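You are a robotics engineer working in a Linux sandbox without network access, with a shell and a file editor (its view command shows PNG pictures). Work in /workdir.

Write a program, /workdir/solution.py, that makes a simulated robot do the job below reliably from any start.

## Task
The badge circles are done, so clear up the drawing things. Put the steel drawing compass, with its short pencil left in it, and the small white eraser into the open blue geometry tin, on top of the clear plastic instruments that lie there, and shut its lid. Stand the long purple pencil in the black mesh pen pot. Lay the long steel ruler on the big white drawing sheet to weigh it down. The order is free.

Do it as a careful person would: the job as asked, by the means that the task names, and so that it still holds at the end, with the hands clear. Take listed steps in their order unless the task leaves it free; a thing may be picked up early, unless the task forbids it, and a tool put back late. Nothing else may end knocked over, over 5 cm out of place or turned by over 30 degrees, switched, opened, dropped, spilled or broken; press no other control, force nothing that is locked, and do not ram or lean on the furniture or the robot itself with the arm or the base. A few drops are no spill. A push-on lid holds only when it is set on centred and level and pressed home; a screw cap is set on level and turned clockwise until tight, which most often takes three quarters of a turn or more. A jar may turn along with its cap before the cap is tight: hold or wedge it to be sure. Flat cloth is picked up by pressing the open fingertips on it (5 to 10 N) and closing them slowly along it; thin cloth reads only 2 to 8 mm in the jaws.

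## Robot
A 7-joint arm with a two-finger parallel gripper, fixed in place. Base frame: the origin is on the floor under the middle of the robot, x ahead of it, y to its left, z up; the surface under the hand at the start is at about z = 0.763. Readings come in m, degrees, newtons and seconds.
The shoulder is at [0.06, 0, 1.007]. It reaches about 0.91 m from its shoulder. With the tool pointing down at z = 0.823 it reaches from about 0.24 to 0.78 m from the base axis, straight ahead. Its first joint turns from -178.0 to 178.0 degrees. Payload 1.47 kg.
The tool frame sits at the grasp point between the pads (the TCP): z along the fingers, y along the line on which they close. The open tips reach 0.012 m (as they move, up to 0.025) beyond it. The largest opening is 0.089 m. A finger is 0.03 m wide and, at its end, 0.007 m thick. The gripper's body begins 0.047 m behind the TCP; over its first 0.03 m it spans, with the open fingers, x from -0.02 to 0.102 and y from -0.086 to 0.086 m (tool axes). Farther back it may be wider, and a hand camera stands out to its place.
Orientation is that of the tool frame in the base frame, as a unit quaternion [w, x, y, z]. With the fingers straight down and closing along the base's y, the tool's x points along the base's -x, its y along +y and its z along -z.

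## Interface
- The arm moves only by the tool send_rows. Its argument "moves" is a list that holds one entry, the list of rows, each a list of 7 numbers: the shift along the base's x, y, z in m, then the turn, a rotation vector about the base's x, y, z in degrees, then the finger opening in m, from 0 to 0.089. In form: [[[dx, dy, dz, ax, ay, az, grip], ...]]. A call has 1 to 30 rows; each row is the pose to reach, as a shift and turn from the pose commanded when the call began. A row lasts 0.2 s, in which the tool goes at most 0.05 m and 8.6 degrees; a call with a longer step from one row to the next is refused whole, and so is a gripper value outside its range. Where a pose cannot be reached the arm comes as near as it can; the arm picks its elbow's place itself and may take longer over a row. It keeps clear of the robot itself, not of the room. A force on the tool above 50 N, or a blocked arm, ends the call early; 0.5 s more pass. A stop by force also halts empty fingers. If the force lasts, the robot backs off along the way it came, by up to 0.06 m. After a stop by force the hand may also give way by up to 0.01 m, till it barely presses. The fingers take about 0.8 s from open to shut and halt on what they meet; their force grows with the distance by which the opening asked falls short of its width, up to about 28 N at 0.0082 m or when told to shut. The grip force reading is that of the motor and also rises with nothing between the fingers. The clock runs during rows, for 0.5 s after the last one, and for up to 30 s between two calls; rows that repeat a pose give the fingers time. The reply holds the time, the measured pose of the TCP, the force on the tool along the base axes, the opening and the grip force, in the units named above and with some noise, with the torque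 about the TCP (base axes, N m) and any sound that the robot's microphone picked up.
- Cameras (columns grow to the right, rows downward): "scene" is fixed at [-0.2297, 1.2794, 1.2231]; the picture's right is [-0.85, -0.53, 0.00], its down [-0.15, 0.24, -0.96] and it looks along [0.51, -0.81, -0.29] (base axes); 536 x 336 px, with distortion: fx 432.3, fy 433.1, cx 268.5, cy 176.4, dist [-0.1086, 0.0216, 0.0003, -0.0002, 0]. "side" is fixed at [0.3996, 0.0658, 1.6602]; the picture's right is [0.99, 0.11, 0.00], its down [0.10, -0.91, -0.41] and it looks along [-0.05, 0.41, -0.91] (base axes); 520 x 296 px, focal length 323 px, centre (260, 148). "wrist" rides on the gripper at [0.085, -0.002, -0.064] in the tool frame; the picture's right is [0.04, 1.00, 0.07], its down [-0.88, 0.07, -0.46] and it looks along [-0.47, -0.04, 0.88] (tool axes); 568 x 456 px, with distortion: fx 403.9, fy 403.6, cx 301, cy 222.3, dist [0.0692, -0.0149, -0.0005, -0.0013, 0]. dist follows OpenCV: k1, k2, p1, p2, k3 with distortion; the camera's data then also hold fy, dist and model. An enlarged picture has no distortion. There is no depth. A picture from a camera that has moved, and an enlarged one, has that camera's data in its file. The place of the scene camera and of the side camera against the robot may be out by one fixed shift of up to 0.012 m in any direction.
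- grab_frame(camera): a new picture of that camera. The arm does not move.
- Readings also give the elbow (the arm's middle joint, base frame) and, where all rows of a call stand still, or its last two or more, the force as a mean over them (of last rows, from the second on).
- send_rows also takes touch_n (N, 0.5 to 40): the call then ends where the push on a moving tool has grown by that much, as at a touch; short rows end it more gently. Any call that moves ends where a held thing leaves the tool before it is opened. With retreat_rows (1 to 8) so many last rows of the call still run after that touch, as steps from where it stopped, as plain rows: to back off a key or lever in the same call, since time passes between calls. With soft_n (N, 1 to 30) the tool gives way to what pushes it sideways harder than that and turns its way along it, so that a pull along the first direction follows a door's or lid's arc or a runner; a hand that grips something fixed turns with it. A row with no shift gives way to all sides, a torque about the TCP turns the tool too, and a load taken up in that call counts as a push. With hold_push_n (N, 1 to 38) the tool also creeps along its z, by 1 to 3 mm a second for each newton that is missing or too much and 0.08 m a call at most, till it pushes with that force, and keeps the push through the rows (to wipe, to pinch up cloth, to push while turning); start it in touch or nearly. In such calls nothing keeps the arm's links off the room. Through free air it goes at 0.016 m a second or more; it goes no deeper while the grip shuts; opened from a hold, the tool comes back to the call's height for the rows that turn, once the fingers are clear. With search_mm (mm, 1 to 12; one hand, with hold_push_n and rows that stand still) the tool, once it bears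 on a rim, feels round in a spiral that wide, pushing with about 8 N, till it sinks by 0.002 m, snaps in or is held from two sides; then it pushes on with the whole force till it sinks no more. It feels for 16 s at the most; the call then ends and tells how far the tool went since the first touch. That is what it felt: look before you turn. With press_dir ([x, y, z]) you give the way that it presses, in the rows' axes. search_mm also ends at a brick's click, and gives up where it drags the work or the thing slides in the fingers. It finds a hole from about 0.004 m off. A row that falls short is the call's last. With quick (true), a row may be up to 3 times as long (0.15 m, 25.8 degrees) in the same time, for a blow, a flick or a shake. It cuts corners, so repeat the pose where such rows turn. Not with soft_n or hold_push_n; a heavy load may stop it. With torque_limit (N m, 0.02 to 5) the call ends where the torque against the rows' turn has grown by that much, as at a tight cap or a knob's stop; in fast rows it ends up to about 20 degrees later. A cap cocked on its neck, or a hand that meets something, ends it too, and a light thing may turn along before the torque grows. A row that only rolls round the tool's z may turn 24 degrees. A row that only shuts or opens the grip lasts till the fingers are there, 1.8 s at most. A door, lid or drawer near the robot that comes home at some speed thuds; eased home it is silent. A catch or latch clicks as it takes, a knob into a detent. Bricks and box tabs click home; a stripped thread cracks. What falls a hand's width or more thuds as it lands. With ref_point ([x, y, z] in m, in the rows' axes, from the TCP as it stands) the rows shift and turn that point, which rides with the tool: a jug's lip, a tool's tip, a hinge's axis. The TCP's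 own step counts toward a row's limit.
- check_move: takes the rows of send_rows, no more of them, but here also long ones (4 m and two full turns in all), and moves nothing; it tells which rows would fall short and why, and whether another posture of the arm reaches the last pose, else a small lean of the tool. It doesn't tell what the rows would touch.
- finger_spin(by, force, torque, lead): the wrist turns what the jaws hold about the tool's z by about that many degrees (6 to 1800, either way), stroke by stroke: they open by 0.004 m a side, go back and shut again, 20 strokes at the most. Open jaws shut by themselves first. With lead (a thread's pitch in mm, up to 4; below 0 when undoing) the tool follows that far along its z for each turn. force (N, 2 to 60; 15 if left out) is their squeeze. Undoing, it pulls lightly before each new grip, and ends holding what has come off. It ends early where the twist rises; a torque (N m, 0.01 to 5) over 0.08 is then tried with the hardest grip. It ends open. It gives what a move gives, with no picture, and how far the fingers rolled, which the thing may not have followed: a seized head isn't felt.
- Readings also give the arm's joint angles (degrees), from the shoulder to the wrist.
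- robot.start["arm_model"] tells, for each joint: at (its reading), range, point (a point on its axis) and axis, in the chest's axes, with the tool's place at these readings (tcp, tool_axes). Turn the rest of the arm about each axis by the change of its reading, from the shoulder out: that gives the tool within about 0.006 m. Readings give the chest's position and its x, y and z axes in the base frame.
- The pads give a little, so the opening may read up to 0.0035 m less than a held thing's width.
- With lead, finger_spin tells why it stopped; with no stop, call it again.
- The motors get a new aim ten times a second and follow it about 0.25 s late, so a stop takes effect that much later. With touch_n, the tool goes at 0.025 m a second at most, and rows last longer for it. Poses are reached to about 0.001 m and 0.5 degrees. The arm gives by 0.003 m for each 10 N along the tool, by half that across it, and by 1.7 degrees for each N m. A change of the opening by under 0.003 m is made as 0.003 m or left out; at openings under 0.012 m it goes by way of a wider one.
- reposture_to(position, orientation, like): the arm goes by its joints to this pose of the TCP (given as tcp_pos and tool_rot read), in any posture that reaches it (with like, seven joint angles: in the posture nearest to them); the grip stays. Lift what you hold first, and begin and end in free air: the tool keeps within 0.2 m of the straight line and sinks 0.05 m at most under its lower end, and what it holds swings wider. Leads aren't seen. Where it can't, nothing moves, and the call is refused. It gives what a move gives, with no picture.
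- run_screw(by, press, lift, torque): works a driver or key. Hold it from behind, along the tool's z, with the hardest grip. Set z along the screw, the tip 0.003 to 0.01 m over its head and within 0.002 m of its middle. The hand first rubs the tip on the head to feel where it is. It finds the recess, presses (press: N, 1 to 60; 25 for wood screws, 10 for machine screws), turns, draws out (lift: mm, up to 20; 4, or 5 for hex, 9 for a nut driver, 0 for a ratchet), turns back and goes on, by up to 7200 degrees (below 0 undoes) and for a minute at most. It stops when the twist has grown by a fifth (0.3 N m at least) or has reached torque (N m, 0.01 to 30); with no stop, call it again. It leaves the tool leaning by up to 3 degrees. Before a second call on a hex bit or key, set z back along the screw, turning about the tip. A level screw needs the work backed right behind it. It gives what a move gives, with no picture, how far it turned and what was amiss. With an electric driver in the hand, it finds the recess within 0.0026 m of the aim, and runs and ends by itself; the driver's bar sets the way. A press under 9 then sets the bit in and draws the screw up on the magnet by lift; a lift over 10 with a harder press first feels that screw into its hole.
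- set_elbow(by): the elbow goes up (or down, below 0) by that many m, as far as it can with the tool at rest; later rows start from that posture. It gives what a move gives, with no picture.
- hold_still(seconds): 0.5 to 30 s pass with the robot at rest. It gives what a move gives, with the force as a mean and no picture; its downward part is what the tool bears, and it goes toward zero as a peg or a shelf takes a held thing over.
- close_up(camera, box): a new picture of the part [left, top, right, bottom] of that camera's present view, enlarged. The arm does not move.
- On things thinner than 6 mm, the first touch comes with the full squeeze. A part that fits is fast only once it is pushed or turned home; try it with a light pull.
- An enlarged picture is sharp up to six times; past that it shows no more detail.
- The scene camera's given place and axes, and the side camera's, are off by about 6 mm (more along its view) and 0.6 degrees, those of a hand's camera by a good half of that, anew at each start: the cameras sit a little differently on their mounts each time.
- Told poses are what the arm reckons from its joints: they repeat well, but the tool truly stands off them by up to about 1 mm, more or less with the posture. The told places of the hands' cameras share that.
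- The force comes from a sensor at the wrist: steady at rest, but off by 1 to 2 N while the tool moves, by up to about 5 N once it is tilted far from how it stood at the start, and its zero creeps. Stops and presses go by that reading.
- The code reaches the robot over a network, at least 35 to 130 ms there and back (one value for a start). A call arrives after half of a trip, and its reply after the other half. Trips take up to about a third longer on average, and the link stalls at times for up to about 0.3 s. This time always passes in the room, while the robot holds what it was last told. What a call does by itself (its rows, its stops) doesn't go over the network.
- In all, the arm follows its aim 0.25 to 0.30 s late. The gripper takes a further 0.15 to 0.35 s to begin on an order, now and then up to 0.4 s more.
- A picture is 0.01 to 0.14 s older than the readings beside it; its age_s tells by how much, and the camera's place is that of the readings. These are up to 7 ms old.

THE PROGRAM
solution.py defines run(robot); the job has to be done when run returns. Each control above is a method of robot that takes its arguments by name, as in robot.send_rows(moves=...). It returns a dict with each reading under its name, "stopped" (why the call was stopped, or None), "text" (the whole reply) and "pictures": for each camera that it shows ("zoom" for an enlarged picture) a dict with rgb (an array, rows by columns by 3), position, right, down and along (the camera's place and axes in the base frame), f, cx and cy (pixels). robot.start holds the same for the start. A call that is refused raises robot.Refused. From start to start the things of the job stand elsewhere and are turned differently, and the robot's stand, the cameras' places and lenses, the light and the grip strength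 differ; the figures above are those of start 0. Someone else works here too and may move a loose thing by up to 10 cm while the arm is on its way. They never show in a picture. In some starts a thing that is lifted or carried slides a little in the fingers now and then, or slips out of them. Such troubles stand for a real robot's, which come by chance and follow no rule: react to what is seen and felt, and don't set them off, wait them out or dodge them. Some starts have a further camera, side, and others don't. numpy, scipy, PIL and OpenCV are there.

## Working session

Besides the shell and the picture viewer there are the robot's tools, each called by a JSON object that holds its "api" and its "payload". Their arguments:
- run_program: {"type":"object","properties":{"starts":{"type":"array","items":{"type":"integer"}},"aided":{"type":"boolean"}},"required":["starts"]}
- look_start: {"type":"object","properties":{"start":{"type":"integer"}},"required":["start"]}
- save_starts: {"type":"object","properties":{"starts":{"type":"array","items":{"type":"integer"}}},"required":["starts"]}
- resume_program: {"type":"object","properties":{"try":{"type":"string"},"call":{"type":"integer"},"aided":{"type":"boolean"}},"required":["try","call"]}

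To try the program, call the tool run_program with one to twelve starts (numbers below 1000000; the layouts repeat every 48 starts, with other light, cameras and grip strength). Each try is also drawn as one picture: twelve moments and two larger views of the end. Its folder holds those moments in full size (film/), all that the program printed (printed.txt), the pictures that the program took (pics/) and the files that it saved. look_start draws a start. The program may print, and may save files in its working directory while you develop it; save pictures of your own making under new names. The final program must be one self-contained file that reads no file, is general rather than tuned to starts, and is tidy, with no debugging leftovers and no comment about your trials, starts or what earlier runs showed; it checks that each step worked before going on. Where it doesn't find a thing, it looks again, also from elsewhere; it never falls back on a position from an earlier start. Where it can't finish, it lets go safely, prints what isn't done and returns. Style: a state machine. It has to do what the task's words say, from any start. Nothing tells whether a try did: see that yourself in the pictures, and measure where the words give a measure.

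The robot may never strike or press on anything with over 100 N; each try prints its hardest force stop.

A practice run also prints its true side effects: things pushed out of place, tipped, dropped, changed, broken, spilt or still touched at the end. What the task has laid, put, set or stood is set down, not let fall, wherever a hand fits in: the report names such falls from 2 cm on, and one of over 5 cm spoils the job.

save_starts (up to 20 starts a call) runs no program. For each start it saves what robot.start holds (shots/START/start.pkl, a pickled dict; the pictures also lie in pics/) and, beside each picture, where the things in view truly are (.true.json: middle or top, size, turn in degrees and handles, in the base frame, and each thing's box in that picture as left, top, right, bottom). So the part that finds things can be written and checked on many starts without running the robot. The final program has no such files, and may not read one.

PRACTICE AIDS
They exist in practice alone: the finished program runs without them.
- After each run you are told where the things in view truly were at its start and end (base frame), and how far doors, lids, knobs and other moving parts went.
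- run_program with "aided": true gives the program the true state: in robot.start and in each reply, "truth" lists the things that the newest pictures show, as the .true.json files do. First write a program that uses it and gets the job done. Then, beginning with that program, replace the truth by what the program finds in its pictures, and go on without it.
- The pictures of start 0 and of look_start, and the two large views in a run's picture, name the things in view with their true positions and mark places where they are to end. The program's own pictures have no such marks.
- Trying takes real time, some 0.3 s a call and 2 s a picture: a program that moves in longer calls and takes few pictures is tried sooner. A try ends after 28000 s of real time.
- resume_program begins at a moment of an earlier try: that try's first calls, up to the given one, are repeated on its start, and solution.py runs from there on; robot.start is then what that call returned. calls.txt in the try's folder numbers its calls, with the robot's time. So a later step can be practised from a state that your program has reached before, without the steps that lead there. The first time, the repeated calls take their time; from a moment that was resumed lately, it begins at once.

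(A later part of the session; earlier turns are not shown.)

```bash
cd /workdir; cat src/e_job.py
```

```text
# ------------------------------------------------------------- state machine

HOVER = 0.036           # height from which the hand goes straight down
RULER_HOVER = 0.028     # height at which the ruler is carried
ROUNDS = 16             # times that a chore is taken up before it is left undone
PATIENCE = 150          # setbacks after which the whole job is given up
LID_WIDE = 112          # the lid is leaned back this far to make room for the hand

GOALS = {"compass": "the compass is not in the tin",
         "eraser": "the eraser is not in the tin",
         "lid": "the tin's lid is not shut",
         "pencil": "the long pencil is not in the pen pot",
         "ruler": "the ruler is not on the drawing sheet"}

Grasp = namedtuple("Grasp", "pose width")
# With the tool in the pose rest, the held thing would lie at place.
Held = namedtuple("Held", "place rest width")


def pinch(point, yaw, pitch, width):
    """A grasp whose fingertips stand on the desk on both sides of a point."""
    heel = point - heading(yaw) * np.interp(pitch, (0, 24), (FINGER_HALF_WIDTH, 0.006))
    return Grasp(pose_with((-FINGER_HALF_WIDTH, 0, tip_reach(width + 0.016)), heel,
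                           tool(yaw, pitch)), width)


class Job:
    """The state machine: each state is a method that returns the next state."""

    def __init__(self, robot):
        self.robot, self.arm = robot, Arm(robot)
        self.desk = Desk(self.arm)
        self.done, self.rounds = set(), Counter()
        self.chore = self.held = self.trouble = None
        self.eraser_end = -1    # the end of the tin that the compass leaves free
        self.tin_before = {}    # for a chore: a view of the tin without its thing, and the tin's place
        self.scoop, self.ruler_carried = None, False

    def run(self):
        state, setbacks = self.choose, 0
        while state and setbacks < PATIENCE:
            try:
                state = state()
            except (Setback, self.robot.Refused) as trouble:
                print(f"{self.chore}: {trouble}")
                self.trouble, setbacks = trouble, setbacks + 1
                state = self.put_down_here if state == self.set_aside else self.recover
        for chore, complaint in GOALS.items():
            if chore not in self.done:
                print(f"Not done: {complaint}.")

    def choose(self):
        for self.chore, state in (("survey", self.survey), ("compass", self.make_room),
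                                  ("eraser", self.make_room), ("lid", self.look_at_lid),
                                  ("pencil", self.look_in_pot), ("ruler", self.look_at_sheet)):
            needs = {"survey": set(), "lid": {"compass", "eraser"}}.get(self.chore, {"survey"})
            if self.chore not in self.done and needs <= self.done and self.rounds[self.chore] < ROUNDS:
                self.rounds[self.chore] += 1
                return state
        return self.withdraw

    def tick_off(self):
        self.done.add(self.chore)
        return self.choose

    def survey(self):
        self.desk.survey()
        return self.tick_off

    def withdraw(self):
        self.arm.rise(max(0.0, self.desk.z + 0.28 - self.arm.pose.tcp[2]), step=0.03)

    def recover(self):
        """Gets the hand off the desk and sees whether it still holds its thing."""
        arm, desk = self.arm, self.desk
        if self.held:
            arm.set_grip(0)
            # The ruler is too thin for the opening alone to tell that it is gone.
            if arm.opening < EMPTY and (arm.felt_slip or self.chore != "ruler"):
                desk.places[self.chore] = Place(arm.pose.world(desk.load).mean(axis=0), 0.0)
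                self.forget_load()
        arm.rise(np.clip(desk.z + 0.075 - arm.pose.tcp[2], 0.0, HOVER))
        if isinstance(self.trouble, Stuck):
            self.withdraw()
            arm.straighten(arm.pose)
        if not self.held:
            return self.choose
        return self.aim_anew if isinstance(self.trouble, Moved) else self.set_aside

    def aim_anew(self):
        """Finds the place again that the held thing is to go to."""
        target, state = {"ruler": ("sheet", self.lay_ruler),
                         "pencil": ("pot", self.stand_pencil)}.get(self.chore,
                                                                   ("tin", self.lay_in_tin))
        self.desk.locate(target)
        return state

    def set_aside(self):
        """Takes the held thing to a bare spot, so that it can be picked up afresh."""
        place, spot = self.held.place, self.desk.bare_spot()
        aside = Place(spot, place.yaw + azimuth(spot) - azimuth(place.at))
        self.desk.travel(self.held.rest.carried(place, aside).raised(HOVER))
        return self.put_down_here

    def put_down_here(self):
        arm, desk = self.arm, self.desk
        arm.feel_down(arm.pose.tcp[2] - desk.z, 2.5, step=0.0015)
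        desk.places[self.chore] = Place(arm.pose.world(desk.load).mean(axis=0), 0.0)
        self.let_go(0.06, 0.003)
        arm.rise(0.05)
        return self.choose

    # Steps that several chores share.

    def take(self, place, grasps):
        """Picks a thing up with one of the grasps that are free and in reach."""
        arm, desk = self.arm, self.desk
        usable = (grasp for grasp in grasps if desk.is_clear([grasp.pose], grasp.width + 0.016)
                  and arm.reaches(grasp.pose.raised(HOVER + 0.005), grasp.pose))
        grasp = next(usable, None)
        if grasp is None:
            raise Setback("the hand cannot get at it")
        arm.grip = grasp.width + 0.016
        desk.travel(grasp.pose.raised(HOVER))
        desk.confirm(self.chore)
        self.touch_down(grasp.pose, 0.007, 3)
        if grasp.width > 0.01:
            arm.rise(tip_reach(grasp.width) - tip_reach(arm.opening) + 0.001)
        arm.set_grip(0)
        if arm.stopped or abs(arm.opening - grasp.width) > 0.004:
            arm.set_grip(grasp.width + 0.016)
            raise Setback("the fingers missed it")
        self.hold(place, arm.pose)
        arm.move(arm.pose.raised(HOVER), step=0.01)

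    def hold(self, place, rest):
        self.held, self.arm.felt_slip = Held(place, rest, self.arm.opening), False
        self.desk.load = rest.local(place.body()[::10])

    def check_hold(self):
        if self.arm.felt_slip or self.arm.opening < self.held.width - 0.004:
            raise Setback("it has slipped in the fingers")

    def forget_load(self):
        self.held, self.desk.load = None, np.empty((0, 3))

    def touch_down(self, pose, slack, force):
        """Lowers the tool until it touches, which has to be within slack of the pose."""
        self.arm.move(pose.raised(slack), step=0.004, touch_n=force + 2)
        if not self.arm.feel_down(2 * slack, force):
            raise Setback(f"no touch where one was due {self.arm.stopped}")

    def let_go(self, opening, rise):
        """Opens the fingers a little above what they would rub on."""
        self.arm.rise(rise)
        self.arm.set_grip(opening)
        self.forget_load()

    # The tin.

    def lid_pose(self, tin, point, edge):
        """Upright fingers whose front (+1) or back (-1) edge has its tip at a point."""
        return pose_with((edge * FINGER_HALF_WIDTH, 0, tip_reach(self.arm.grip)), point,
                         tool(tin.yaw - 90))

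    def make_room(self):
        """Leans the lid well back, so that the hand fits over the tin."""
        tin = self.desk.locate("tin")
        if self.desk.lid < 60:
            raise Setback("the tin is not open")
        if self.desk.lid < LID_WIDE - 6:
            self.arm.grip = 0.04
            start, end = (self.lid_pose(tin, lid_point(tin, angle, TIN_WIDTH, proud) - UP * 0.015, -1)
                          for angle, proud in ((self.desk.lid, -0.028), (LID_WIDE, -0.007)))
            self.desk.travel(start.raised(0.05))
            self.desk.confirm("tin")
            self.arm.move(start, step=0.005, touch_n=5)
            self.arm.move(end, start, step=0.005)
            self.desk.locate("tin")
            if self.desk.lid < LID_WIDE - 9:
                raise Setback("the lid did not lean back")
        return self.look_in_tin

    def look_in_tin(self):
        """Sees whether the thing lies well in the tin, or else where it has to be picked up."""
        desk, tin = self.desk, self.desk.places["tin"]
        pick = self.pick_compass if self.chore == "compass" else self.pick_eraser
        desk.view.mark_changes(tin, *self.tin_before.setdefault(self.chore, (desk.view, tin)))
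        place = desk.seek(self.chore, tin.at, 0.1)
        outside = desk.off_tin(place.body()) > 0
        if place.score < 0.35 or outside.mean() > 0.8:
            desk.locate(self.chore)
            return pick
        desk.places[self.chore] = place
        if outside.any():
            return pick
        if self.chore == "compass":
            lengthwise = tin.local(place.body())[:, 0]
            self.eraser_end = -np.sign(lengthwise.min() + lengthwise.max())
        elif np.sum(place.outside(desk.places["compass"].body(), 0.036, 0.016) < 0) > 20:
            return pick
        return self.tick_off

    def pick_compass(self):
        compass = self.desk.places["compass"]
        head = compass.world([-0.002, 0, 0])
        self.take(compass, [pinch(head, yaw, pitch, 0.017) for pitch in (0, 8, 16, 24)
                            for yaw in outward_first((compass.yaw, compass.yaw + 180), head)])
        return self.lay_in_tin

    def pick_eraser(self):
        eraser = self.desk.places["eraser"]
        self.take(eraser, [pinch(eraser.at, yaw, pitch, width) for pitch in (0, 8, 16, 24, 32, 40)
                           for turns, width in (((0, 180), 0.019), ((90, 270), 0.039))
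                           for yaw in outward_first(np.add(eraser.yaw, turns), eraser.at)[:1]])
        return self.lay_in_tin

    def berths(self, tin):
        """The places in the tin that the held thing may take."""
        if self.chore == "eraser":
            spot = tin.world([0.063 * self.eraser_end, -0.002, 0.003])
            return [Place(spot, tin.yaw + angle) for angle in (90, 270)]
        body = self.held.place.local(self.held.place.body())
        pivot = [-0.056, -(body[:, 1].min() + body[:, 1].max()) / 2, 0]
        middles = [Place(tin.world([0, -0.003, 0.003]), tin.yaw + angle) for angle in (180, 0)]
        return [Place(middle.world(pivot), middle.yaw) for middle in middles]

    def lay_in_tin(self):
        arm, desk, tin = self.arm, self.desk, self.desk.places["tin"]
        poses = []
        for berth in self.berths(tin):
            pose = self.held.rest.carried(self.held.place, berth)
            if abs(pose.axes[:, 1] @ tin.across) > 0.7:
                pose = pose.turned(berth.at, tin.along, 6)     # knuckles away from the lid
            elif pose.axes[:, 0] @ tin.across < 0:
                pitch = np.degrees(np.arcsin(pose.axes[2, 0]))
                pose = pose.turned(berth.at, pose.axes[:, 1], -pitch)
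            else:
                continue                                       # the camera would meet the lid
            poses.append(pose)
        poses.sort(key=lambda pose: -pose.axes[:, 0] @ heading(azimuth(tin.at)))
        for pose in poses:
            over = pose.raised(HOVER)
            before = over.shifted(-0.07 * tin.across)
            if arm.reaches(before, over, pose):
                break
        else:
            raise Setback("the hand cannot reach into the tin")
        desk.travel(before)
        arm.move(over, step=0.012)
        desk.confirm("tin")
        self.check_hold()
        self.touch_down(pose, 0.014, 2.5)
        self.let_go(self.held.width + 0.009, 0.001)
        arm.move(arm.pose.raised(HOVER), before.raised(0.02), step=0.01)
        return self.choose

    def look_at_lid(self):
        """The lid is shut once it is seen to be down and its catch has been heard."""
        is_down = self.desk.locate("tin").shape is SHUT_TIN
        return self.tick_off if is_down and self.arm.heard_click else self.shut_lid

    def shut_lid(self):
        """Pushes the lid down along its arc and presses it until the catch clicks."""
        arm, desk, tin = self.arm, self.desk, self.desk.places["tin"]
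        arm.grip = 0.02
        behind = self.lid_pose(tin, lid_point(tin, max(desk.lid, 80) + 4, 0.08, 0.018), 1)
        desk.travel(behind.raised(0.05).shifted(-0.105 * tin.across))
        desk.confirm("tin")
        arm.move(behind.raised(0.05))
        arm.move(behind, step=0.005, touch_n=5)
        arm.move(*(self.lid_pose(tin, lid_point(tin, angle, 0.078, 0.002), 1)
                   for angle in np.linspace(85, 12, 8)), step=0.005, touch_n=10)
        arm.feel_down(0.03, 3)
        gap = arm.pose.tcp[2] - tip_reach(arm.opening) - desk.z - TIN_HEIGHT
        if gap > 0.012:
            raise Setback("something is in the way of the lid")
        for force in (20, 30, 40):
            arm.feel_down(0.025, force)
            if arm.heard_click:
                break
        arm.rise(0.04)
        return self.choose

    # The pencil.

    def look_in_pot(self):
        """Sees whether the pencil's purple shows over the pot's floor, and where on the rim."""
        desk, pot = self.desk, self.desk.locate("pot")
        floor = desk_grid(pot.at + UP * 0.02, POT_RADIUS, 0.001)
        inside = distance(floor, pot.at) < POT_RADIUS - 0.003
        purple = mosaic([desk.view], "purple", floor)[0][inside] > 0
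        if "pencil" not in desk.places or np.count_nonzero(purple) < 40:
            return self.pick_pencil
        rim = pot.world([heading(angle) * POT_RADIUS + UP * POT_HEIGHT for angle in range(360)])
        crossing = mosaic([desk.view], "purple", rim[None])[0].argmax()
        desk.places["pencil's top"] = Place(rim[crossing], 0.0)
        return self.tick_off

    def pick_pencil(self):
        """Takes the pencil near one end, with the tool slanting towards the other."""
        pencil = self.desk.locate("pencil")
        self.take(pencil, [pinch(pencil.at - heading(yaw) * 0.055, yaw, pitch, 0.0077)
                           for pitch in (14, 24)
                           for yaw in outward_first((pencil.yaw, pencil.yaw + 180), pencil.at)])
        return self.stand_pencil

    def stand_pencil(self):
        arm, desk, rest = self.arm, self.desk, self.held.rest
        pot = desk.places["pot"]
        held_yaw = bearing(rest.axes[:, 0])
        end = self.held.place.at + heading(held_yaw) * PENCIL_LENGTH / 2 + UP * 0.004
        upright = rest.turned(end, rest.axes[:, 1], -74)
        for swivel in (-110, 110, -90, 90, -130, 130, -70, 70):
            yaw = azimuth(pot.at) + swivel
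            foot = pot.at + heading(yaw) * 0.012 + UP * 0.004
            over, inside = (upright.carried(Place(end, held_yaw), Place(point, yaw))
                            for point in (pot.at + UP * (POT_HEIGHT + 0.03), foot))
            if arm.reaches(over, inside):
                break
        else:
            raise Setback("the hand cannot reach over the pot")
        desk.travel(over)
        self.check_hold()
        self.touch_down(inside, 0.022, 2)
        if not rim_hides_pencil(desk.look(), pot):
            desk.miss("pot")
        arm.move(arm.pose.raised(0.001).turned(foot, arm.pose.axes[:, 1], 8), step=0.004)
        self.let_go(0.04, 0.0)
        arm.move(arm.pose.shifted(-0.06 * arm.pose.axes[:, 2]).raised(0.05), step=0.02)
        desk.places["pencil"] = pot
        return self.choose

    # The ruler.

    def look_at_sheet(self):
        """Sees whether the ruler lies on the sheet, from several sides as glare may hide it."""
        desk, sheet = self.desk, self.desk.locate("sheet")
        whole = desk.view
        for aside in (0, 0.12, -0.12) if self.ruler_carried else ():
            view = desk.look_at(sheet.world([aside, 0, 0]), 0.36) if aside else whole
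            piece = search([view], RULER_PIECE, sheet.at, 0.06, desk.holds)
            if piece.score > 0.3 and abs(piece.local(sheet.at)[1]) < 0.07:
                line = piece.world(lattice(np.arange(-0.3, 0.3, 0.001), [0], [0]))
                steel = mosaic([whole], "steel", line[None])[0][0] > 0
                overhang = 0.001 * np.count_nonzero(steel & (desk.off_sheet(line) > 0))
                if overhang > 0.09:
                    break
                desk.places["ruler"] = piece
                return self.flatten_ruler
        return self.size_up_ruler

    def flatten_ruler(self):
        """A ruler that has slipped may stand on its long edge; a pass just over it lays it flat."""
        arm, desk, ruler = self.arm, self.desk, self.desk.places["ruler"]
        if not arm.felt_slip:
            return self.tick_off
        arm.felt_slip = False
        strokes = ([press.shifted(ruler.across * aside) for aside in (-0.045, 0.045)]
                   for along in (0, 0.05, -0.05)
                   for press in presses(ruler.world([along, 0, 0.015]), ruler.yaw))
        for start, end in strokes:
            if desk.is_clear([start, end], 0) and arm.reaches(start.raised(HOVER), start, end):
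                break
        else:
            raise Setback("the hand cannot pass over it")
        arm.set_grip(0)
        desk.travel(start.raised(HOVER))
        arm.move(start, end, end.raised(HOVER), step=0.005, touch_n=5)
        return self.choose

    def size_up_ruler(self):
        ruler = self.desk.locate("ruler")
        if np.mean(self.desk.off_sheet(ruler.body()) < 0) > 0.6:
            return self.flatten_ruler
        self.scoop = Scoop(self.desk.edge, ruler)
        return self.pick_ruler if self.scoop.is_possible(self.desk) else self.slide_ruler

    def slide_ruler(self):
        """Slides the ruler under the fingertips until one end juts over the desk's edge."""
        arm, desk, ruler = self.arm, self.desk, self.desk.places["ruler"]
        desk.sweep(0.45, (47, 15, -17, -49))
        desk.look_at(ruler.at, 0.42)
        options = ((press, leg) for slide in useful_slides(desk, ruler)
                   for point, leg in legs(desk, slide) for press in presses(point, ruler.yaw))
        for press, way in options:
            poses = walk(press, way, desk.edge.along)
            if desk.is_clear(poses, 0) and arm.reaches(*poses[::len(poses) // 12 + 1], poses[-1]):
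                break
        else:
            raise Setback("the hand cannot lead it to the edge")
        arm.set_grip(0)
        self.hover_over_ruler(press.raised(HOVER))
        self.touch_down(press, 0.012, 3)
        arm.rise(-0.005)
        arm.move(*walk(arm.pose, way, desk.edge.along), step=0.0075)
        arm.rise(0.04)
        desk.places["ruler"] = way[-1]
        return self.choose

    def hover_over_ruler(self, pose):
        """Goes to a pose over the ruler and makes sure of its place, looking along it to an end."""
        arm, desk, ruler = self.arm, self.desk, self.desk.places["ruler"]
        askance = pose.turned(pose.tcp, ruler.across, np.copysign(25, pose.axes[:, 0] @ ruler.along))
        desk.travel(askance if desk.is_clear([askance], 0) and arm.reaches(askance) else pose)
        desk.confirm("ruler")
        if lengthwise_misfit(desk.view, ruler, desk.edge) > 0.02:
            desk.miss("ruler")
        arm.move(pose)

    def pick_ruler(self):
        arm, desk, scoop = self.arm, self.desk, self.scoop
        above, *approach, grip = scoop.route
        desk.scooped_at.append(scoop.ruler.at)
        arm.grip = SCOOP_OPENING
        desk.travel(above)
        desk.confirm("ruler")
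        arm.move(*approach, step=0.02)
        if arm.gets_to(grip, step=0.005, touch_n=5):
            arm.set_grip(0.02)
            arm.grip = 0
            arm.rise(0.004)
            arm.set_grip(0)
        if not EMPTY < arm.opening < 0.005:
            arm.set_grip(SCOOP_OPENING)
            arm.move(*approach[::-1], above, step=0.01)
            raise Setback("the fingers missed it")
        self.hold(scoop.ruler, scoop.pose(scoop.ruler))
        self.ruler_carried = True
        arm.move(grip.raised(0.035), self.held.rest.raised(RULER_HOVER), step=0.006)
        return self.lay_ruler

    def lay_ruler(self):
        """Sets the ruler's long edge down on the sheet and lets it sink flat."""
        arm, desk, sheet = self.arm, self.desk, self.desk.places["sheet"]
        ruler = self.scoop.ruler
        for (angles, nearer), pitch in product((((33, 147, 213, 327), 0), ((0, 180), 0.05)),
                                               (80, 70, 60)):
            middle = sheet.at - heading(azimuth(sheet.at)) * nearer
            yaws = sorted(np.add(sheet.yaw, angles), key=lambda yaw: abs(wrap(yaw - ruler.yaw)))
            poses = (self.scoop.pose(Place(middle, yaw), pitch) for yaw in yaws)
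            pose = next((pose for pose in poses if desk.is_clear([pose], 0.06)
                         and arm.reaches(pose.raised(0.06), pose)), None)
            if pose:
                break
        else:
            raise Setback("the hand cannot reach the sheet")
        desk.carry_low(pose.raised(RULER_HOVER))
        desk.confirm("sheet")
        self.check_hold()
        arm.gets_to(self.just_over_paper(pose, 0.012), step=0.003, touch_n=2.5)
        for opening in np.arange(0.012, 0.061, 0.008):
            arm.set_grip(opening)
            self.forget_load()
            arm.move(self.just_over_paper(pose, opening + 0.008), step=0.004)
        arm.rise(0.05)
        desk.places["ruler"] = Place(middle, 0.0)
        return self.choose

    def just_over_paper(self, pose, opening):
        """The pose at the height where the fingers, so far open, stay just off the sheet."""
        return pose.raised(self.desk.z + 0.004 - pose.world(hand_points(opening))[:, 2].min())


def run(robot):
    Job(robot).run()
```

```bash
cd /workdir; cat src/b_vision.py
```

```text
# -------------------------------------------------------------------- vision

def ramp(value, low, high):
    return np.clip((value - low) / (high - low), 0.0, 1.0).astype(np.float32)


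def blur(image, sigma):
    return cv2.GaussianBlur(image, (0, 0), sigma)


class Optics:
    """What has been measured of the wrist camera and of the desk under it."""

    def __init__(self):
        self.shift = np.zeros(3)    # error of the camera's place, in its own axes
        self.twist = np.zeros(3)    # error of its axes, as a rotation vector
        self.white = np.ones(3, np.float32)
        self.desk_z = ROUGH_DESK_Z


class View:
    """A picture of the wrist camera, with its geometry and its colour cues."""

    def __init__(self, picture, optics, pose, opening):
        self.rgb, self.optics = picture["rgb"], optics
        self.told_place = np.array(picture["position"], float)
        self.told_axes = np.array([picture[k] for k in ("right", "down", "along")], float)
        self.focal = np.array([picture["f"], picture.get("fy", picture["f"])])
        self.centre = np.array([picture["cx"], picture["cy"]])
        self.dist = np.array(picture.get("dist", np.zeros(5)), float)
        self.valid = np.ones(self.rgb.shape[:2], np.float32)
        self.valid[:4] = 0
        self._cues = self._cues_white = None
        gap, tip = opening / 2, tip_reach(opening)
        pad = lattice((-0.018, 0.018), (gap - 0.004, gap + 0.016), (tip - 0.04, tip + 0.004))
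        link = lattice((-0.02, 0.02), (gap - 0.004, gap + 0.045), (tip - 0.06, tip - 0.028))
        for part, side in product((pad, link), (-1, 1)):
            self.valid[self.silhouette(pose.world(part * [1, side, 1]))] = 0

    def camera(self):
        axes = cv2.Rodrigues(self.optics.twist)[0] @ self.told_axes
        return self.told_place + self.optics.shift @ self.told_axes, axes

    def project(self, points):
        place, axes = self.camera()
        local = (points - place) @ axes.T
        xy = np.clip(local[..., :2] / np.maximum(local[..., 2:], 1e-3), -1.1, 1.1)
        x, y = xy[..., 0], xy[..., 1]
        k1, k2, p1, p2, k3 = self.dist
        r2 = x * x + y * y
        gain = 1 + r2 * (k1 + r2 * (k2 + r2 * k3))
        bent = np.stack([x * gain + 2 * p1 * x * y + p2 * (r2 + 2 * x * x),
                         y * gain + 2 * p2 * x * y + p1 * (r2 + 2 * y * y)], axis=-1)
        return bent * self.focal + self.centre

    def on_desk(self, pixels):
        """The points of the desk's plane that these pixels show."""
        place, axes = self.camera()
        bent = ((pixels - self.centre) / self.focal).reshape(-1, 1, 2)
        xy = cv2.undistortPoints(bent, np.eye(3), self.dist).reshape(-1, 2)
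        rays = np.column_stack([xy, np.ones(len(xy))]) @ axes
        return place + rays * (self.optics.desk_z - place[2]) / rays[:, 2:]

    def silhouette(self, points):
        mask = np.zeros(self.valid.shape, np.uint8)
        hull = cv2.convexHull(np.round(self.project(points) * 8).astype(np.int32))
        return cv2.fillConvexPoly(mask, hull, 1, shift=3) > 0

    def plan(self, image, grid):
        """The image redrawn on a grid of points."""
        return cv2.remap(image, self.project(grid).astype(np.float32), None, cv2.INTER_LINEAR)

    def cue(self, name):
        """Two channels: +1 where the cue holds, -1 where not, 0 where unseen; and what is seen."""
        if self._cues_white is not self.optics.white:
            self._cues_white = self.optics.white
            self._cues = {key: np.dstack([blur(2 * value - 1, 0.8) * self.valid, self.valid])
                          for key, value in self._colour_cues().items()}
        return self._cues[name]

    def mark_changes(self, tin, earlier, tin_then):
        """Within the shiny tin, only what is new since an earlier view counts as a thing."""
        pixels = np.indices(self.valid.shape)[::-1].reshape(2, -1).T
        then = tin_then.world(tin.local(self.on_desk(pixels))).reshape(self.rgb.shape)
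        new, old = (np.log(blur(rgb.astype(np.float32), 0.8) + 15)
                    for rgb in (self.rgb, earlier.plan(earlier.rgb, then)))
        within = self.silhouette(tin.world(lattice((-1, 1), (-1, 1), (0, 1))
                                           * [TIN_LENGTH / 2, TIN_WIDTH / 2, TIN_HEIGHT]))
        shading = cv2.medianBlur(np.clip(128 + 100 * (new - old), 0, 255).astype(np.uint8), 51)
        new -= (shading - 127.5) / 100
        lighter, darker = new - cv2.dilate(old, None), cv2.erode(old, None) - new
        change = np.maximum(ramp(lighter, 0.01, 0.09), ramp(darker, 0.18, 0.35)).max(axis=2)
        change = cv2.morphologyEx(change, cv2.MORPH_CLOSE, np.ones((3, 3), np.uint8))
        for name in ("thing", "bright"):
            self.cue(name)[within, 0] = ((2 * change - 1) * self.valid)[within]

    def _colour_cues(self):
        pixels_per_m = self.focal[0] / max(self.told_place[2] - self.optics.desk_z, 0.15)
        rgb = blur(self.rgb.astype(np.float32), 0.7)
        burnt = ramp(rgb.min(axis=2, keepdims=True), 225, 250)
        red, green, blue = np.moveaxis(rgb / (self.optics.white * (1 - burnt) + burnt), 2, 0)
        light = (red + green + blue) / 3 + 6
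        redness = (red - (green + blue) / 2) / light

        # Glare pales the wood, so redness counts against that of the wood nearby.
        span, wide = (np.ones((int(size * pixels_per_m) | 1,) * 2, np.uint8)
                      for size in (0.045, 0.11))
        usual = np.maximum(cv2.morphologyEx(blur(redness, 2), cv2.MORPH_CLOSE, span),
                           cv2.morphologyEx(blur(redness, 2), cv2.MORPH_CLOSE, wide) * 0.75)
        not_wood = ramp(redness / np.clip(usual, 0.22, 0.6), 0.8, 0.3)
        wood = (1 - not_wood) * self.valid + 1e-4
        wood_red = blur(red * wood, 25) / blur(wood, 25)

        # On broad grey ground, such as paper or tin, a thing shows by its shade.
        broad = cv2.morphologyEx(cv2.medianBlur(not_wood, 5), cv2.MORPH_OPEN, span)
        ground = cv2.medianBlur(self.rgb, int(0.08 * pixels_per_m) | 1)
        odd = ramp(np.abs(np.log((rgb + 6) / (ground + 6.0))).max(axis=2), 0.05, 0.15)
        purple = np.minimum(ramp((blue - green) / light, 0.14, 0.28),
                            ramp((red - green) / light, -0.04, 0.02))

        # Steel is paler than the wood, the tin and most of what shows beyond the desk's edge.
        paler = cv2.morphologyEx(np.log(np.minimum(1.3 * red, blue) + 25), cv2.MORPH_TOPHAT, span)
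        paler = ramp(paler, 0.15, np.maximum(0.7 * cv2.dilate(paler, span), 0.3))

        # The white print on the tin's lid counts as part of its blue paint.
        paint = ramp(np.minimum(blue - red, 2.5 * (green - red)) / light, 0.2, 0.45)
        return {"not_wood": not_wood,
                "steel": paler * ramp(redness, 0.4, 0.2),
                "thing": not_wood * np.maximum.reduce([ramp(broad, 0.7, 0.4), odd, purple]),
                "red": ramp(redness, 0.1, 0.7),
                "bright": ramp(green / wood_red, 0.6, 0.9),
                "black": not_wood * ramp(red / wood_red, 1.15, 0.85) * ramp(redness, -0.3, -0.15),
                "blue": cv2.morphologyEx(paint, cv2.MORPH_CLOSE, np.ones((13, 13), np.uint8)),
                "purple": purple}


def desk_grid(middle, half, step):
    offsets = np.arange(-half, half + step / 2, step)
    x, y = np.meshgrid(offsets, offsets)
    return middle + np.stack([x, y, np.zeros_like(x)], axis=-1)


def mosaic(views, cue, grid):
    """A cue on a grid of points, averaged over the views, and which of the points are seen."""
    total, count = np.moveaxis(sum(view.plan(view.cue(cue), grid) for view in views), 2, 0)
    return total / np.maximum(count, 1), np.minimum(count, 1)


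def match_grain(first, second):
    """Pairs of pixels at which two views show the same spot of the desk's grain."""
    step, half, reach = 0.001, 24, 46
    middle = at_height((first.told_place + second.told_place) / 2, first.optics.desk_z)
    grid = desk_grid(middle, 0.32, step)
    plans, usable = [], np.zeros(grid.shape[:2], bool)
    usable[reach:-reach, reach:-reach] = True
    for view in (first, second):
        grey = view.plan(np.log(view.rgb.astype(np.float32).mean(axis=2) + 10), grid)
        plans.append(np.clip(blur(grey, 1.2) - blur(grey, 4), -0.06, 0.06))
        nearby = cv2.blur(view.plan(view.cue("not_wood"), grid), (2 * half + 11,) * 2)
        usable &= (nearby[..., 0] < -0.8) & (nearby[..., 1] > 0.999)
    here, there = [], []
    for row, col in np.argwhere(usable[::half, ::half]) * half:
        patch = plans[0][row - half:row + half + 1, col - half:col + half + 1]
        window = plans[1][row - reach:row + reach + 1, col - reach:col + reach + 1]
        likeness = cv2.matchTemplate(window, patch, cv2.TM_CCOEFF_NORMED)
        peak = np.maximum(likeness - 0.8 * likeness.max(), 0)
        if likeness.max() > 0.5 and np.count_nonzero(peak) < 25:
            dy, dx = (np.indices(peak.shape) * peak).sum(axis=(1, 2)) / peak.sum() - reach + half
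            here.append(grid[row, col])
            there.append(grid[row, col] + [dx * step, dy * step, 0])
    return (first.project(np.reshape(here, (-1, 3))),
            second.project(np.reshape(there, (-1, 3))))


def calibrate(optics, views, height_doubt):
    """Corrects the camera's mount and the desk's height so that the views agree."""
    pairs = [(i, j, *match_grain(views[i], views[j]))
             for i, j in combinations(range(len(views)), 2)]
    pairs = [pair for pair in pairs if len(pair[2])]
    if not pairs:
        return
    rough_z, noise = optics.desk_z, 0.0005
    doubt = np.array([0.003, 0.003, 0.005, 0.006, 0.006, 0.006, height_doubt]
                     + [0.0003] * 2 * len(views))

    def gaps(x):
        error = x * doubt
        optics.shift, optics.twist, optics.desk_z = error[:3], error[3:6], rough_z + error[6]
        arm = error[7:].reshape(-1, 2)
        return np.concatenate([(views[i].on_desk(here) - views[j].on_desk(there))[:, :2]
                               + arm[i] - arm[j] for i, j, here, there in pairs]) / noise

    x, nudges = np.zeros(len(doubt)), np.eye(len(doubt))
    for tolerance in (16, 8, 4, 2, 1, 1):
        gap = gaps(x)
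        slopes = np.array([(gaps(x + 0.1 * nudge) - gap).ravel() / 0.1 for nudge in nudges])
        weighted = slopes / np.repeat(1 + (gap ** 2).sum(axis=1) / tolerance ** 2, 2)
        x -= np.linalg.solve(weighted @ slopes.T + nudges, weighted @ gap.ravel() + x)
    gaps(x)


Layer = namedtuple("Layer", "cue points weights")
Shape = namedtuple("Shape", "layers period")    # period: the turn after which it looks the same


def rods(*parts):
    """Signed distance from round-ended rods, each (x0, y0, x1, y1, radius) in mm."""
    def gap(x, y):
        gaps = []
        for x0, y0, x1, y1, radius in np.array(parts) / 1000:
            dx, dy = x1 - x0, y1 - y0
            t = np.clip(((x - x0) * dx + (y - y0) * dy) / (dx * dx + dy * dy + 1e-12), 0, 1)
            gaps.append(np.hypot(x - x0 - t * dx, y - y0 - t * dy) - radius)
        return np.min(gaps, axis=0)
    return gap


def outline(cue, gap, height, band=0.004, inside=1.0, outside=-1.0, where=None):
    """Points on both sides of an outline, weighted by what the cue should be there."""
    grid = desk_grid(UP * height, 0.18, 0.0007).reshape(-1, 3)
    if where:
        grid = grid[where(grid[:, 0], grid[:, 1])]
    gaps = gap(grid[:, 0], grid[:, 1])
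    points, weights = [], []
    for weight, chosen in ((inside, (gaps < 0) & (gaps > -band)),
                           (outside, (gaps > 0.0007) & (gaps < band + 0.0007))):
        if weight:
            some = np.random.default_rng(0).permutation(grid[chosen])[:900]
            points.append(some)
            weights.append(np.full(len(some), weight / len(some)))
    return Layer(cue, np.concatenate(points), np.concatenate(weights))


def compass_shape(side):
    """The compass from its pivot, points towards +x and its short pencil on that side of y."""
    gap = rods((-21, 0, -8, 0, 2.5), (-1, 0, 1, 0, 8), (0, 0, 80, -16.5, 1.9),
               (0, 0, 70, 14.3, 2.1), (22, 24.3, 76, 20.4, 3.8), (69, 29, 75, 29, 3))
    return Shape([outline("thing", lambda x, y: gap(x, side * y), 0.006)], 360)


def ruler_shape(cue):
    gap = slab(RULER_LENGTH, RULER_WIDTH)
    ends = outline(cue, gap, 0.001, 0.006, 0.25, -0.25, lambda x, y: np.abs(y) < 0.006)
    return Shape([outline(cue, gap, 0.001), ends], 180)


def pot_rim(x, y):
    return np.abs(np.hypot(x, y) - POT_RADIUS + 0.0015) - 0.0018


def pot_floor(x, y):
    return np.hypot(x, y) - POT_RADIUS + 0.001


def raised_lid(x, y):
    return slab(TIN_LENGTH, 0.006)(x, y - 0.049)


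COMPASSES = [compass_shape(-1), compass_shape(1)]
ERASER = Shape([outline("thing", slab(0.040, 0.020), 0.009, band=0.006),
                outline("thing", slab(0.040, 0.020), 0.009, 0.006, 0.5, -0.5,
                        lambda x, y: np.abs(y) < 0.004),
                outline("bright", slab(0.040, 0.020), 0.009, 0.006, 0.6, -0.6)], 180)
PENCIL = Shape([outline("purple", slab(PENCIL_LENGTH - 0.016, 0.0075), 0.004)], 180)
RULER, RULER_ON_PAPER = ruler_shape("steel"), ruler_shape("thing")
RULER_PIECE = Shape([outline("thing", slab(RULER_LENGTH, RULER_WIDTH), 0.001,
                             where=lambda x, y: np.abs(x) < 0.06)], 180)
SHEET = Shape([outline("not_wood", slab(SHEET_LENGTH, SHEET_WIDTH), 0.0, 0.008),
               outline("bright", slab(SHEET_LENGTH, SHEET_WIDTH), 0.0, 0.1, 0.5, 0)], 180)
POT = Shape([outline("not_wood", pot_rim, POT_HEIGHT, 0.003,
                     where=lambda x, y: np.hypot(x, y) > POT_RADIUS - 0.003),
             outline("not_wood", pot_floor, 0.006, 0.006, 0.6, -0.6),
             outline("black", pot_floor, 0.006, 0.04, 0.7, 0)], 0)
# The tin's hinge runs along its +y side.
TIN = Shape([outline("not_wood", slab(TIN_LENGTH, TIN_WIDTH), TIN_HEIGHT,
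                     where=lambda x, y: y < 0.03),
             outline("blue", slab(TIN_LENGTH, TIN_WIDTH), TIN_HEIGHT, 0.03, -0.3, 0,
                     lambda x, y: y < 0.02),
             outline("blue", raised_lid, 0.05, inside=0.3, outside=0),
             outline("bright", raised_lid, 0.05, inside=-0.4, outside=0)], 360)
SHUT_TIN = Shape([outline("blue", slab(TIN_LENGTH + 0.003, TIN_WIDTH + 0.003),
                          TIN_HEIGHT + 0.002)], 180)


def fit(views, guess):
    """The best place for a shape close to a guess."""
    layers = guess.shape.layers
    whole = sum(np.abs(layer.weights).sum() for layer in layers)

    def moved(x):
        place = Place(guess.at + flat(x) * 0.003, guess.yaw + 2 * x[2], guess.shape, seen=0.0)
        for layer in layers:
            cue, seen = mosaic(views, layer.cue, place.world(layer.points[None]))
            place.score += cue[0] @ layer.weights / whole
            place.seen += seen[0] @ np.abs(layer.weights) / whole
        return place

    options = {"initial_simplex": np.vstack([np.zeros(3), np.eye(3)]), "xatol": 0.04, "fatol": 1e-3}
    return moved(minimize(lambda x: -moved(x).score, np.zeros(3), method="Nelder-Mead",
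                          options=options).x)


def search(views, shape, middle, radius, where):
    """The best place for a shape within a radius of a point, at any turn."""
    size = max(np.hypot(*layer.points[:, :2].T).max() for layer in shape.layers)
    step = 0.002 if size < 0.1 else 0.003
    half = int(size / step) + 2
    grid = desk_grid(middle, radius + size, step)
    plans = [mosaic(views, cue, grid + UP * points[0, 2])[0] for cue, points, _ in shape.layers]
    allowed = (distance(grid, middle) <= radius) & where(grid)
    guesses = []
    for yaw in np.arange(0, max(shape.period, 1), min(10, np.degrees(2.2 * step / size))):
        score = np.zeros(allowed.shape, np.float32)
        for layer, plan in zip(shape.layers, plans):
            cells = np.round(Place(np.zeros(3), yaw).world(layer.points) / step).astype(int) + half
            kernel = np.zeros((2 * half + 1,) * 2, np.float32)
            np.add.at(kernel, (cells[:, 1], cells[:, 0]), layer.weights)
            score += cv2.filter2D(plan, -1, kernel, borderType=cv2.BORDER_CONSTANT)
        _, top, _, (col, row) = cv2.minMaxLoc(score, allowed.astype(np.uint8))
        guesses.append(Place(grid[row, col], yaw, shape, top))
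    guesses.sort(key=lambda place: -place.score)
    return best_of(fit(views, guess) for guess in guesses[:3])


def best_of(places):
    return max(places, key=lambda place: place.score)


def lid_point(tin, angle, out, proud=0.0, along=0.0):
    """A point of the lid at an opening angle: out from the hinge and proud of its outside."""
    return tin.world([along, TIN_WIDTH / 2 + 0.001 - out * cos(angle) + proud * sin(angle),
                      TIN_HEIGHT + out * sin(angle) + proud * cos(angle)])


def lid_angle(view, tin):
    """The opening angle at which the lid best covers what is blue."""
    def cover(angle):
        corners = lattice((0, TIN_WIDTH + 0.003), (-0.007, 0.002),
                          (-TIN_LENGTH / 2, TIN_LENGTH / 2))
        return blue[view.silhouette(np.array([lid_point(tin, angle, *c) for c in corners]))].sum()

    blue = view.cue("blue")[..., 0]
    return max(range(0, 121), key=cover)


def rim_hides_pencil(view, pot):
    """Whether the pot's rim, seen from the side, passes in front of the pencil."""
    offsets, heights = np.arange(-0.02, 0.02, 0.0005), POT_HEIGHT + np.arange(-0.009, 0.004, 0.001)
    wall = Place(pot.at, bearing(view.told_place - pot.at))
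    rim = wall.world(lattice([POT_RADIUS], offsets, heights)).reshape(len(offsets), -1, 3)
    return view.plan(view.cue("purple"), rim)[..., 0].max(axis=0).min() < -0.5


def lengthwise_misfit(view, ruler, edge):
    """Over what length of the desk the ruler is missing from its place or shows past its ends."""
    offsets = np.arange(-0.2, 0.2, 0.001)
    line = ruler.world(lattice(offsets, [0], [0.001]))[None]
    not_wood, steel = (mosaic([view], cue, line)[0] for cue in ("not_wood", "steel"))
    wrong = np.where(np.abs(offsets) < RULER_LENGTH / 2, np.maximum(not_wood, steel) < -0.5,
                     np.minimum(not_wood, steel) > 0.5)
    return 0.001 * np.count_nonzero(wrong & (edge.local(line)[..., 0] > 0))


def paper_colour(views, sheet):
    """The camera's colour cast, as the least burnt part of the white sheet shows it."""
    grid = desk_grid(sheet.at, 0.075, 0.002)
    paper = np.concatenate([view.plan(view.rgb, grid)[view.plan(view.valid, grid) > 0.99]
                            for view in views])
    colour = np.percentile(paper, 25, axis=0) + 1 if len(paper) else np.ones(3)
    return (colour / colour.mean()).astype(np.float32)


def desk_edge(views, desk_z):
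    """The desk's near edge: the line at which the wood begins."""
    depths, offsets = np.arange(0.1, 0.55, 0.001), np.arange(-0.6, 0.6, 0.01)
    cells = lattice(depths, offsets, [0]).reshape(len(depths), -1, 3)

    def sharpest_step(yaw):
        cue, seen = mosaic(views, "red", Place(UP * desk_z, yaw).world(cells))
        red = (cue + seen) / 2
        # Any wood in a broad band on the robot's side of a line counts against it.
        before = maximum_filter1d(red, 61, axis=0, origin=30)[:-8]
        rise = ((red[8:] - before) * seen[8:] * seen[:-8] - ramp(before, 0.5, 0.9)).mean(axis=1)
        return Place(UP * desk_z + heading(yaw) * depths[rise.argmax() + 4], yaw, score=rise.max())

    ahead = bearing(sum(view.told_place for view in views))
    rough = best_of(map(sharpest_step, ahead + np.arange(-75, 76, 1.5)))
    return best_of(map(sharpest_step, rough.yaw + np.arange(-1.2, 1.3, 0.2)))


class Room:
    """A map of the desk that tells how far a point is from anything but bare wood."""

    STEP = 0.003

    def __init__(self, views, edge, ruler=None):
        """A ruler, if given, is left out of the map, as is the air before the edge."""
        self.grid = desk_grid(edge.at, 0.75, self.STEP)
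        taken = np.all([mosaic([view], "not_wood", self.grid)[0] >= 0 for view in views], axis=0)
        taken &= edge.local(self.grid)[..., 0] > 0.005
        if ruler:
            taken &= ruler.outside(self.grid, RULER_LENGTH, RULER_WIDTH) > 0.005
        self.gaps = distance_transform_edt(~taken) * self.STEP

    def around(self, points):
        cells = (points - self.grid[0, 0])[..., 1::-1] / self.STEP
        return map_coordinates(self.gaps, np.moveaxis(cells, -1, 0), order=1)
```

```bash
cd /workdir; cat tools/pl.py; echo ------; cat tools/mc.py; echo ------; cat tools/ed.py; ps aux | grep mc.py | head
```

```text
"""replay the slide planner: pl.py RUN CALL (the look at the ruler that ends the sweep)"""
from rv import *
class FakeArm:
    pose=Pose(np.array([.2,.3,1.]),np.eye(3))
    def reaches(s,*p): return True
def desk_of(V,n):
    i=min(range(len(V)),key=lambda i:abs(V[i]['n']-n)); d=Desk(FakeArm()); d.optics=V[0]['O']
    d.overview=[mk(v) for v in V[i-4:i]]; d.view=mk(V[i]); d.edge=desk_edge([mk(v) for v in V[2:6]],d.z)
    d.places={k:Place(*p,THINGS[k].shapes[0] if k in THINGS else None) for k,p in V[i]['known'].items()}
    return d
if __name__=='__main__':
    d=desk_of(load_run(sys.argv[1]),int(sys.argv[2])); ruler=d.places['ruler']; room=Room(d.overview,d.edge,ruler)
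    for k,p in d.places.items(): print(k,d.edge.local(p.at),p.yaw-d.edge.yaw)
    im=cv2.cvtColor(np.clip(room.gaps/0.05*150+60*(room.gaps>0),0,210).astype(np.uint8),cv2.COLOR_GRAY2BGR)
    px=lambda p: tuple(int(x) for x in ((p-room.grid[0,0])[:2]/room.STEP))
    cv2.line(im,px(d.edge.world([0,-.7,0])),px(d.edge.world([0,.7,0])),(0,0,0))
    way=next(useful_slides(d,ruler))
    print([(*np.round(d.edge.local(p.at)[:2]*1000).astype(int).tolist(),round(p.yaw-d.edge.yaw)) for p in way])
    for point,leg in legs(d,way):
        print(ruler.local(point)[0].round(3),len(leg),[round(wrap(bearing(p.axes[:,0])-d.edge.yaw)) for p in presses(point,ruler.yaw) if d.is_clear(walk(p,leg,d.edge.along),0)])
    for p,c in [(p,(255,150,0)) for p in way]+[(way[0],(0,160,0)),(way[-1],(0,0,255))]: cv2.line(im,px(p.world([-.159,0,0])),px(p.world([.159,0,0])),c,2)
    montage([cv2.resize(im[::-1].copy(),(456,456)),np.ascontiguousarray(d.view.rgb[:,56:512,::-1])],2,'/workdir/tmp/m.png',1.4)
------
"""Monte Carlo of the slide planner on known layouts: mc.py N move_radius"""
import sys,os; os.environ['OMP_NUM_THREADS']='1'; os.environ['OPENBLAS_NUM_THREADS']='1'
sys.path.insert(0,'/workdir/tools')
import rv
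from rv import *
cv2.setNumThreads(1)
from multiprocessing import Pool
T=pickle.load(open('/workdir/tmp/table.pkl','rb'))
CUR={}
def gap(d,p): return np.minimum.reduce([d.off_tin(p),d.off_sheet(p),distance(p,d.places['pot'].at)-POT_RADIUS])
def fake(self,views,edge,ruler=None):
    self.grid=desk_grid(edge.at,0.75,self.STEP); taken=gap(CUR['d'],self.grid)<0.002
    if ruler: taken&=ruler.outside(self.grid,RULER_LENGTH,RULER_WIDTH)>0.005
    self.gaps=distance_transform_edt(~taken)*self.STEP
Room.__init__=fake
class FakeArm:
    def reaches(s,*poses):
        for p in poses:
            if p.axes[2,2]>-0.7:
                w=p.world([0,0,-0.25])
                if distance(w,SHOULDER)<0.165: return False
            elif not 0.22<distance(p.world([0,0,-.25]),SHOULDER)<0.73: return False
        return True
def one(a):
    s,seed,R=a; e=T[s]; rng=np.random.default_rng(seed); d=CUR['d']=Desk.__new__(Desk); d.arm=FakeArm(); d.optics=Optics(); d.optics.desk_z=e['z']; d.lid=0; d.scooped_at=[]; d.overview=[]; d.view=None
    d.edge=Place(UP*e['z']+heading(e['edge'][1])*e['edge'][0],e['edge'][1]); d.places={k:Place(*e[k],THINGS[k].shapes[0]) for k in('tin','pot','sheet','ruler')}
    pot=d.places['pot'].at; d.places["pencil's top"]=Place(pot+0.04*heading(azimuth(pot)+70+rng.normal()*15),0)
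    r=d.places['ruler']
    for _ in range(200 if R else 0):
        m=Place(r.at+heading(rng.uniform(0,360))*rng.uniform(0.04,R),r.yaw+rng.uniform(-8,8),RULER)
        if gap(d,m.body()).min()>0.002 and d.edge.local(m.at)[0]>0.02: r=m; break
    if os.environ.get('SLIP'):
        a=next(useful_slides(d,d.places['ruler']))[-1]; sh=d.places['sheet']; y1=min(sh.yaw+np.array([33,147,213,327]),key=lambda y:abs(wrap(y-a.yaw)))
        for _ in range(500):
            t=rng.uniform(0.3,1); b=min(1,5*(1-t))
            r=Place(a.at*(1-t)+sh.at*t+d.edge.across*b*rng.uniform(-.16,.16)+flat(rng.normal(size=2))*0.015,a.yaw+wrap(y1-a.yaw)*t+b*rng.choice([0,0,20,-20,40,-40])+rng.normal()*6,RULER)
            B=r.body()
            if min(d.off_tin(B).min(),distance(B,pot).min()-POT_RADIUS)>0.005 and np.mean(d.off_sheet(B)<0)<float(os.environ['SLIP']): break
    trace=[]
    for n in range(12):
        trace.append((*np.round(d.edge.local(r.at)[:2]*1000).astype(int).tolist(),round(r.yaw-d.edge.yaw)%180))
        if Scoop(d.edge,r).is_possible(d): return s,seed,n,trace,d.edge.local(pot)[:2]
        for press,leg in ((press,leg) for sl in useful_slides(d,r) for point,leg in legs(d,sl) for press in presses(point,r.yaw)):
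            P=walk(press,leg,d.edge.along)
            if d.is_clear(P,0) and d.arm.reaches(*P): break
        else: return s,seed,99,trace,d.edge.local(pot)[:2]
        g=min(gap(d,p.body()).min() for p in leg)-min(0,gap(d,r.body()).min())
        g=min(g,min(min(d.off_tin(p.body()).min(),distance(p.body(),pot).min()-POT_RADIUS) for p in leg))
        if g<-0.004: trace.append(f'bump{g*1000:.0f}')
        r=Place(leg[-1].at+flat(rng.normal(size=2))*0.002,leg[-1].yaw+rng.normal()*1.5,RULER)
    return s,seed,50,trace,d.edge.local(pot)[:2]
if __name__=='__main__':
    res=Pool(2).map(one,[(s,s*100+i,float(sys.argv[2])) for s in T for i in range(int(sys.argv[1]))],4)
    print(sorted(Counter(x[2] for x in res).items()),'bumps',sum('bump' in str(x[3]) for x in res))
    for x in sorted(res,key=lambda x:-x[2]-1.5*('bump' in str(x[3])))[:12]: print(*x)
------
def edit(path,*pairs):
    s=open('/workdir/'+path).read()
    for p in pairs:
        if len(p)==2:
            assert s.count(p[0])==1,(s.count(p[0]),p[0]); s=s.replace(*p)
        else:
            assert s.count(p[0])==1,(s.count(p[0]),p[0]); a=s.index(p[0]); b=s.index(p[1],a+1) if p[1] else len(s); s=s[:a]+p[2]+s[b:]
    open('/workdir/'+path,'w').write(s)
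agent    16337  0.0  0.0   4320  2676 ?        S    12:42   0:00 grep mc.py
```

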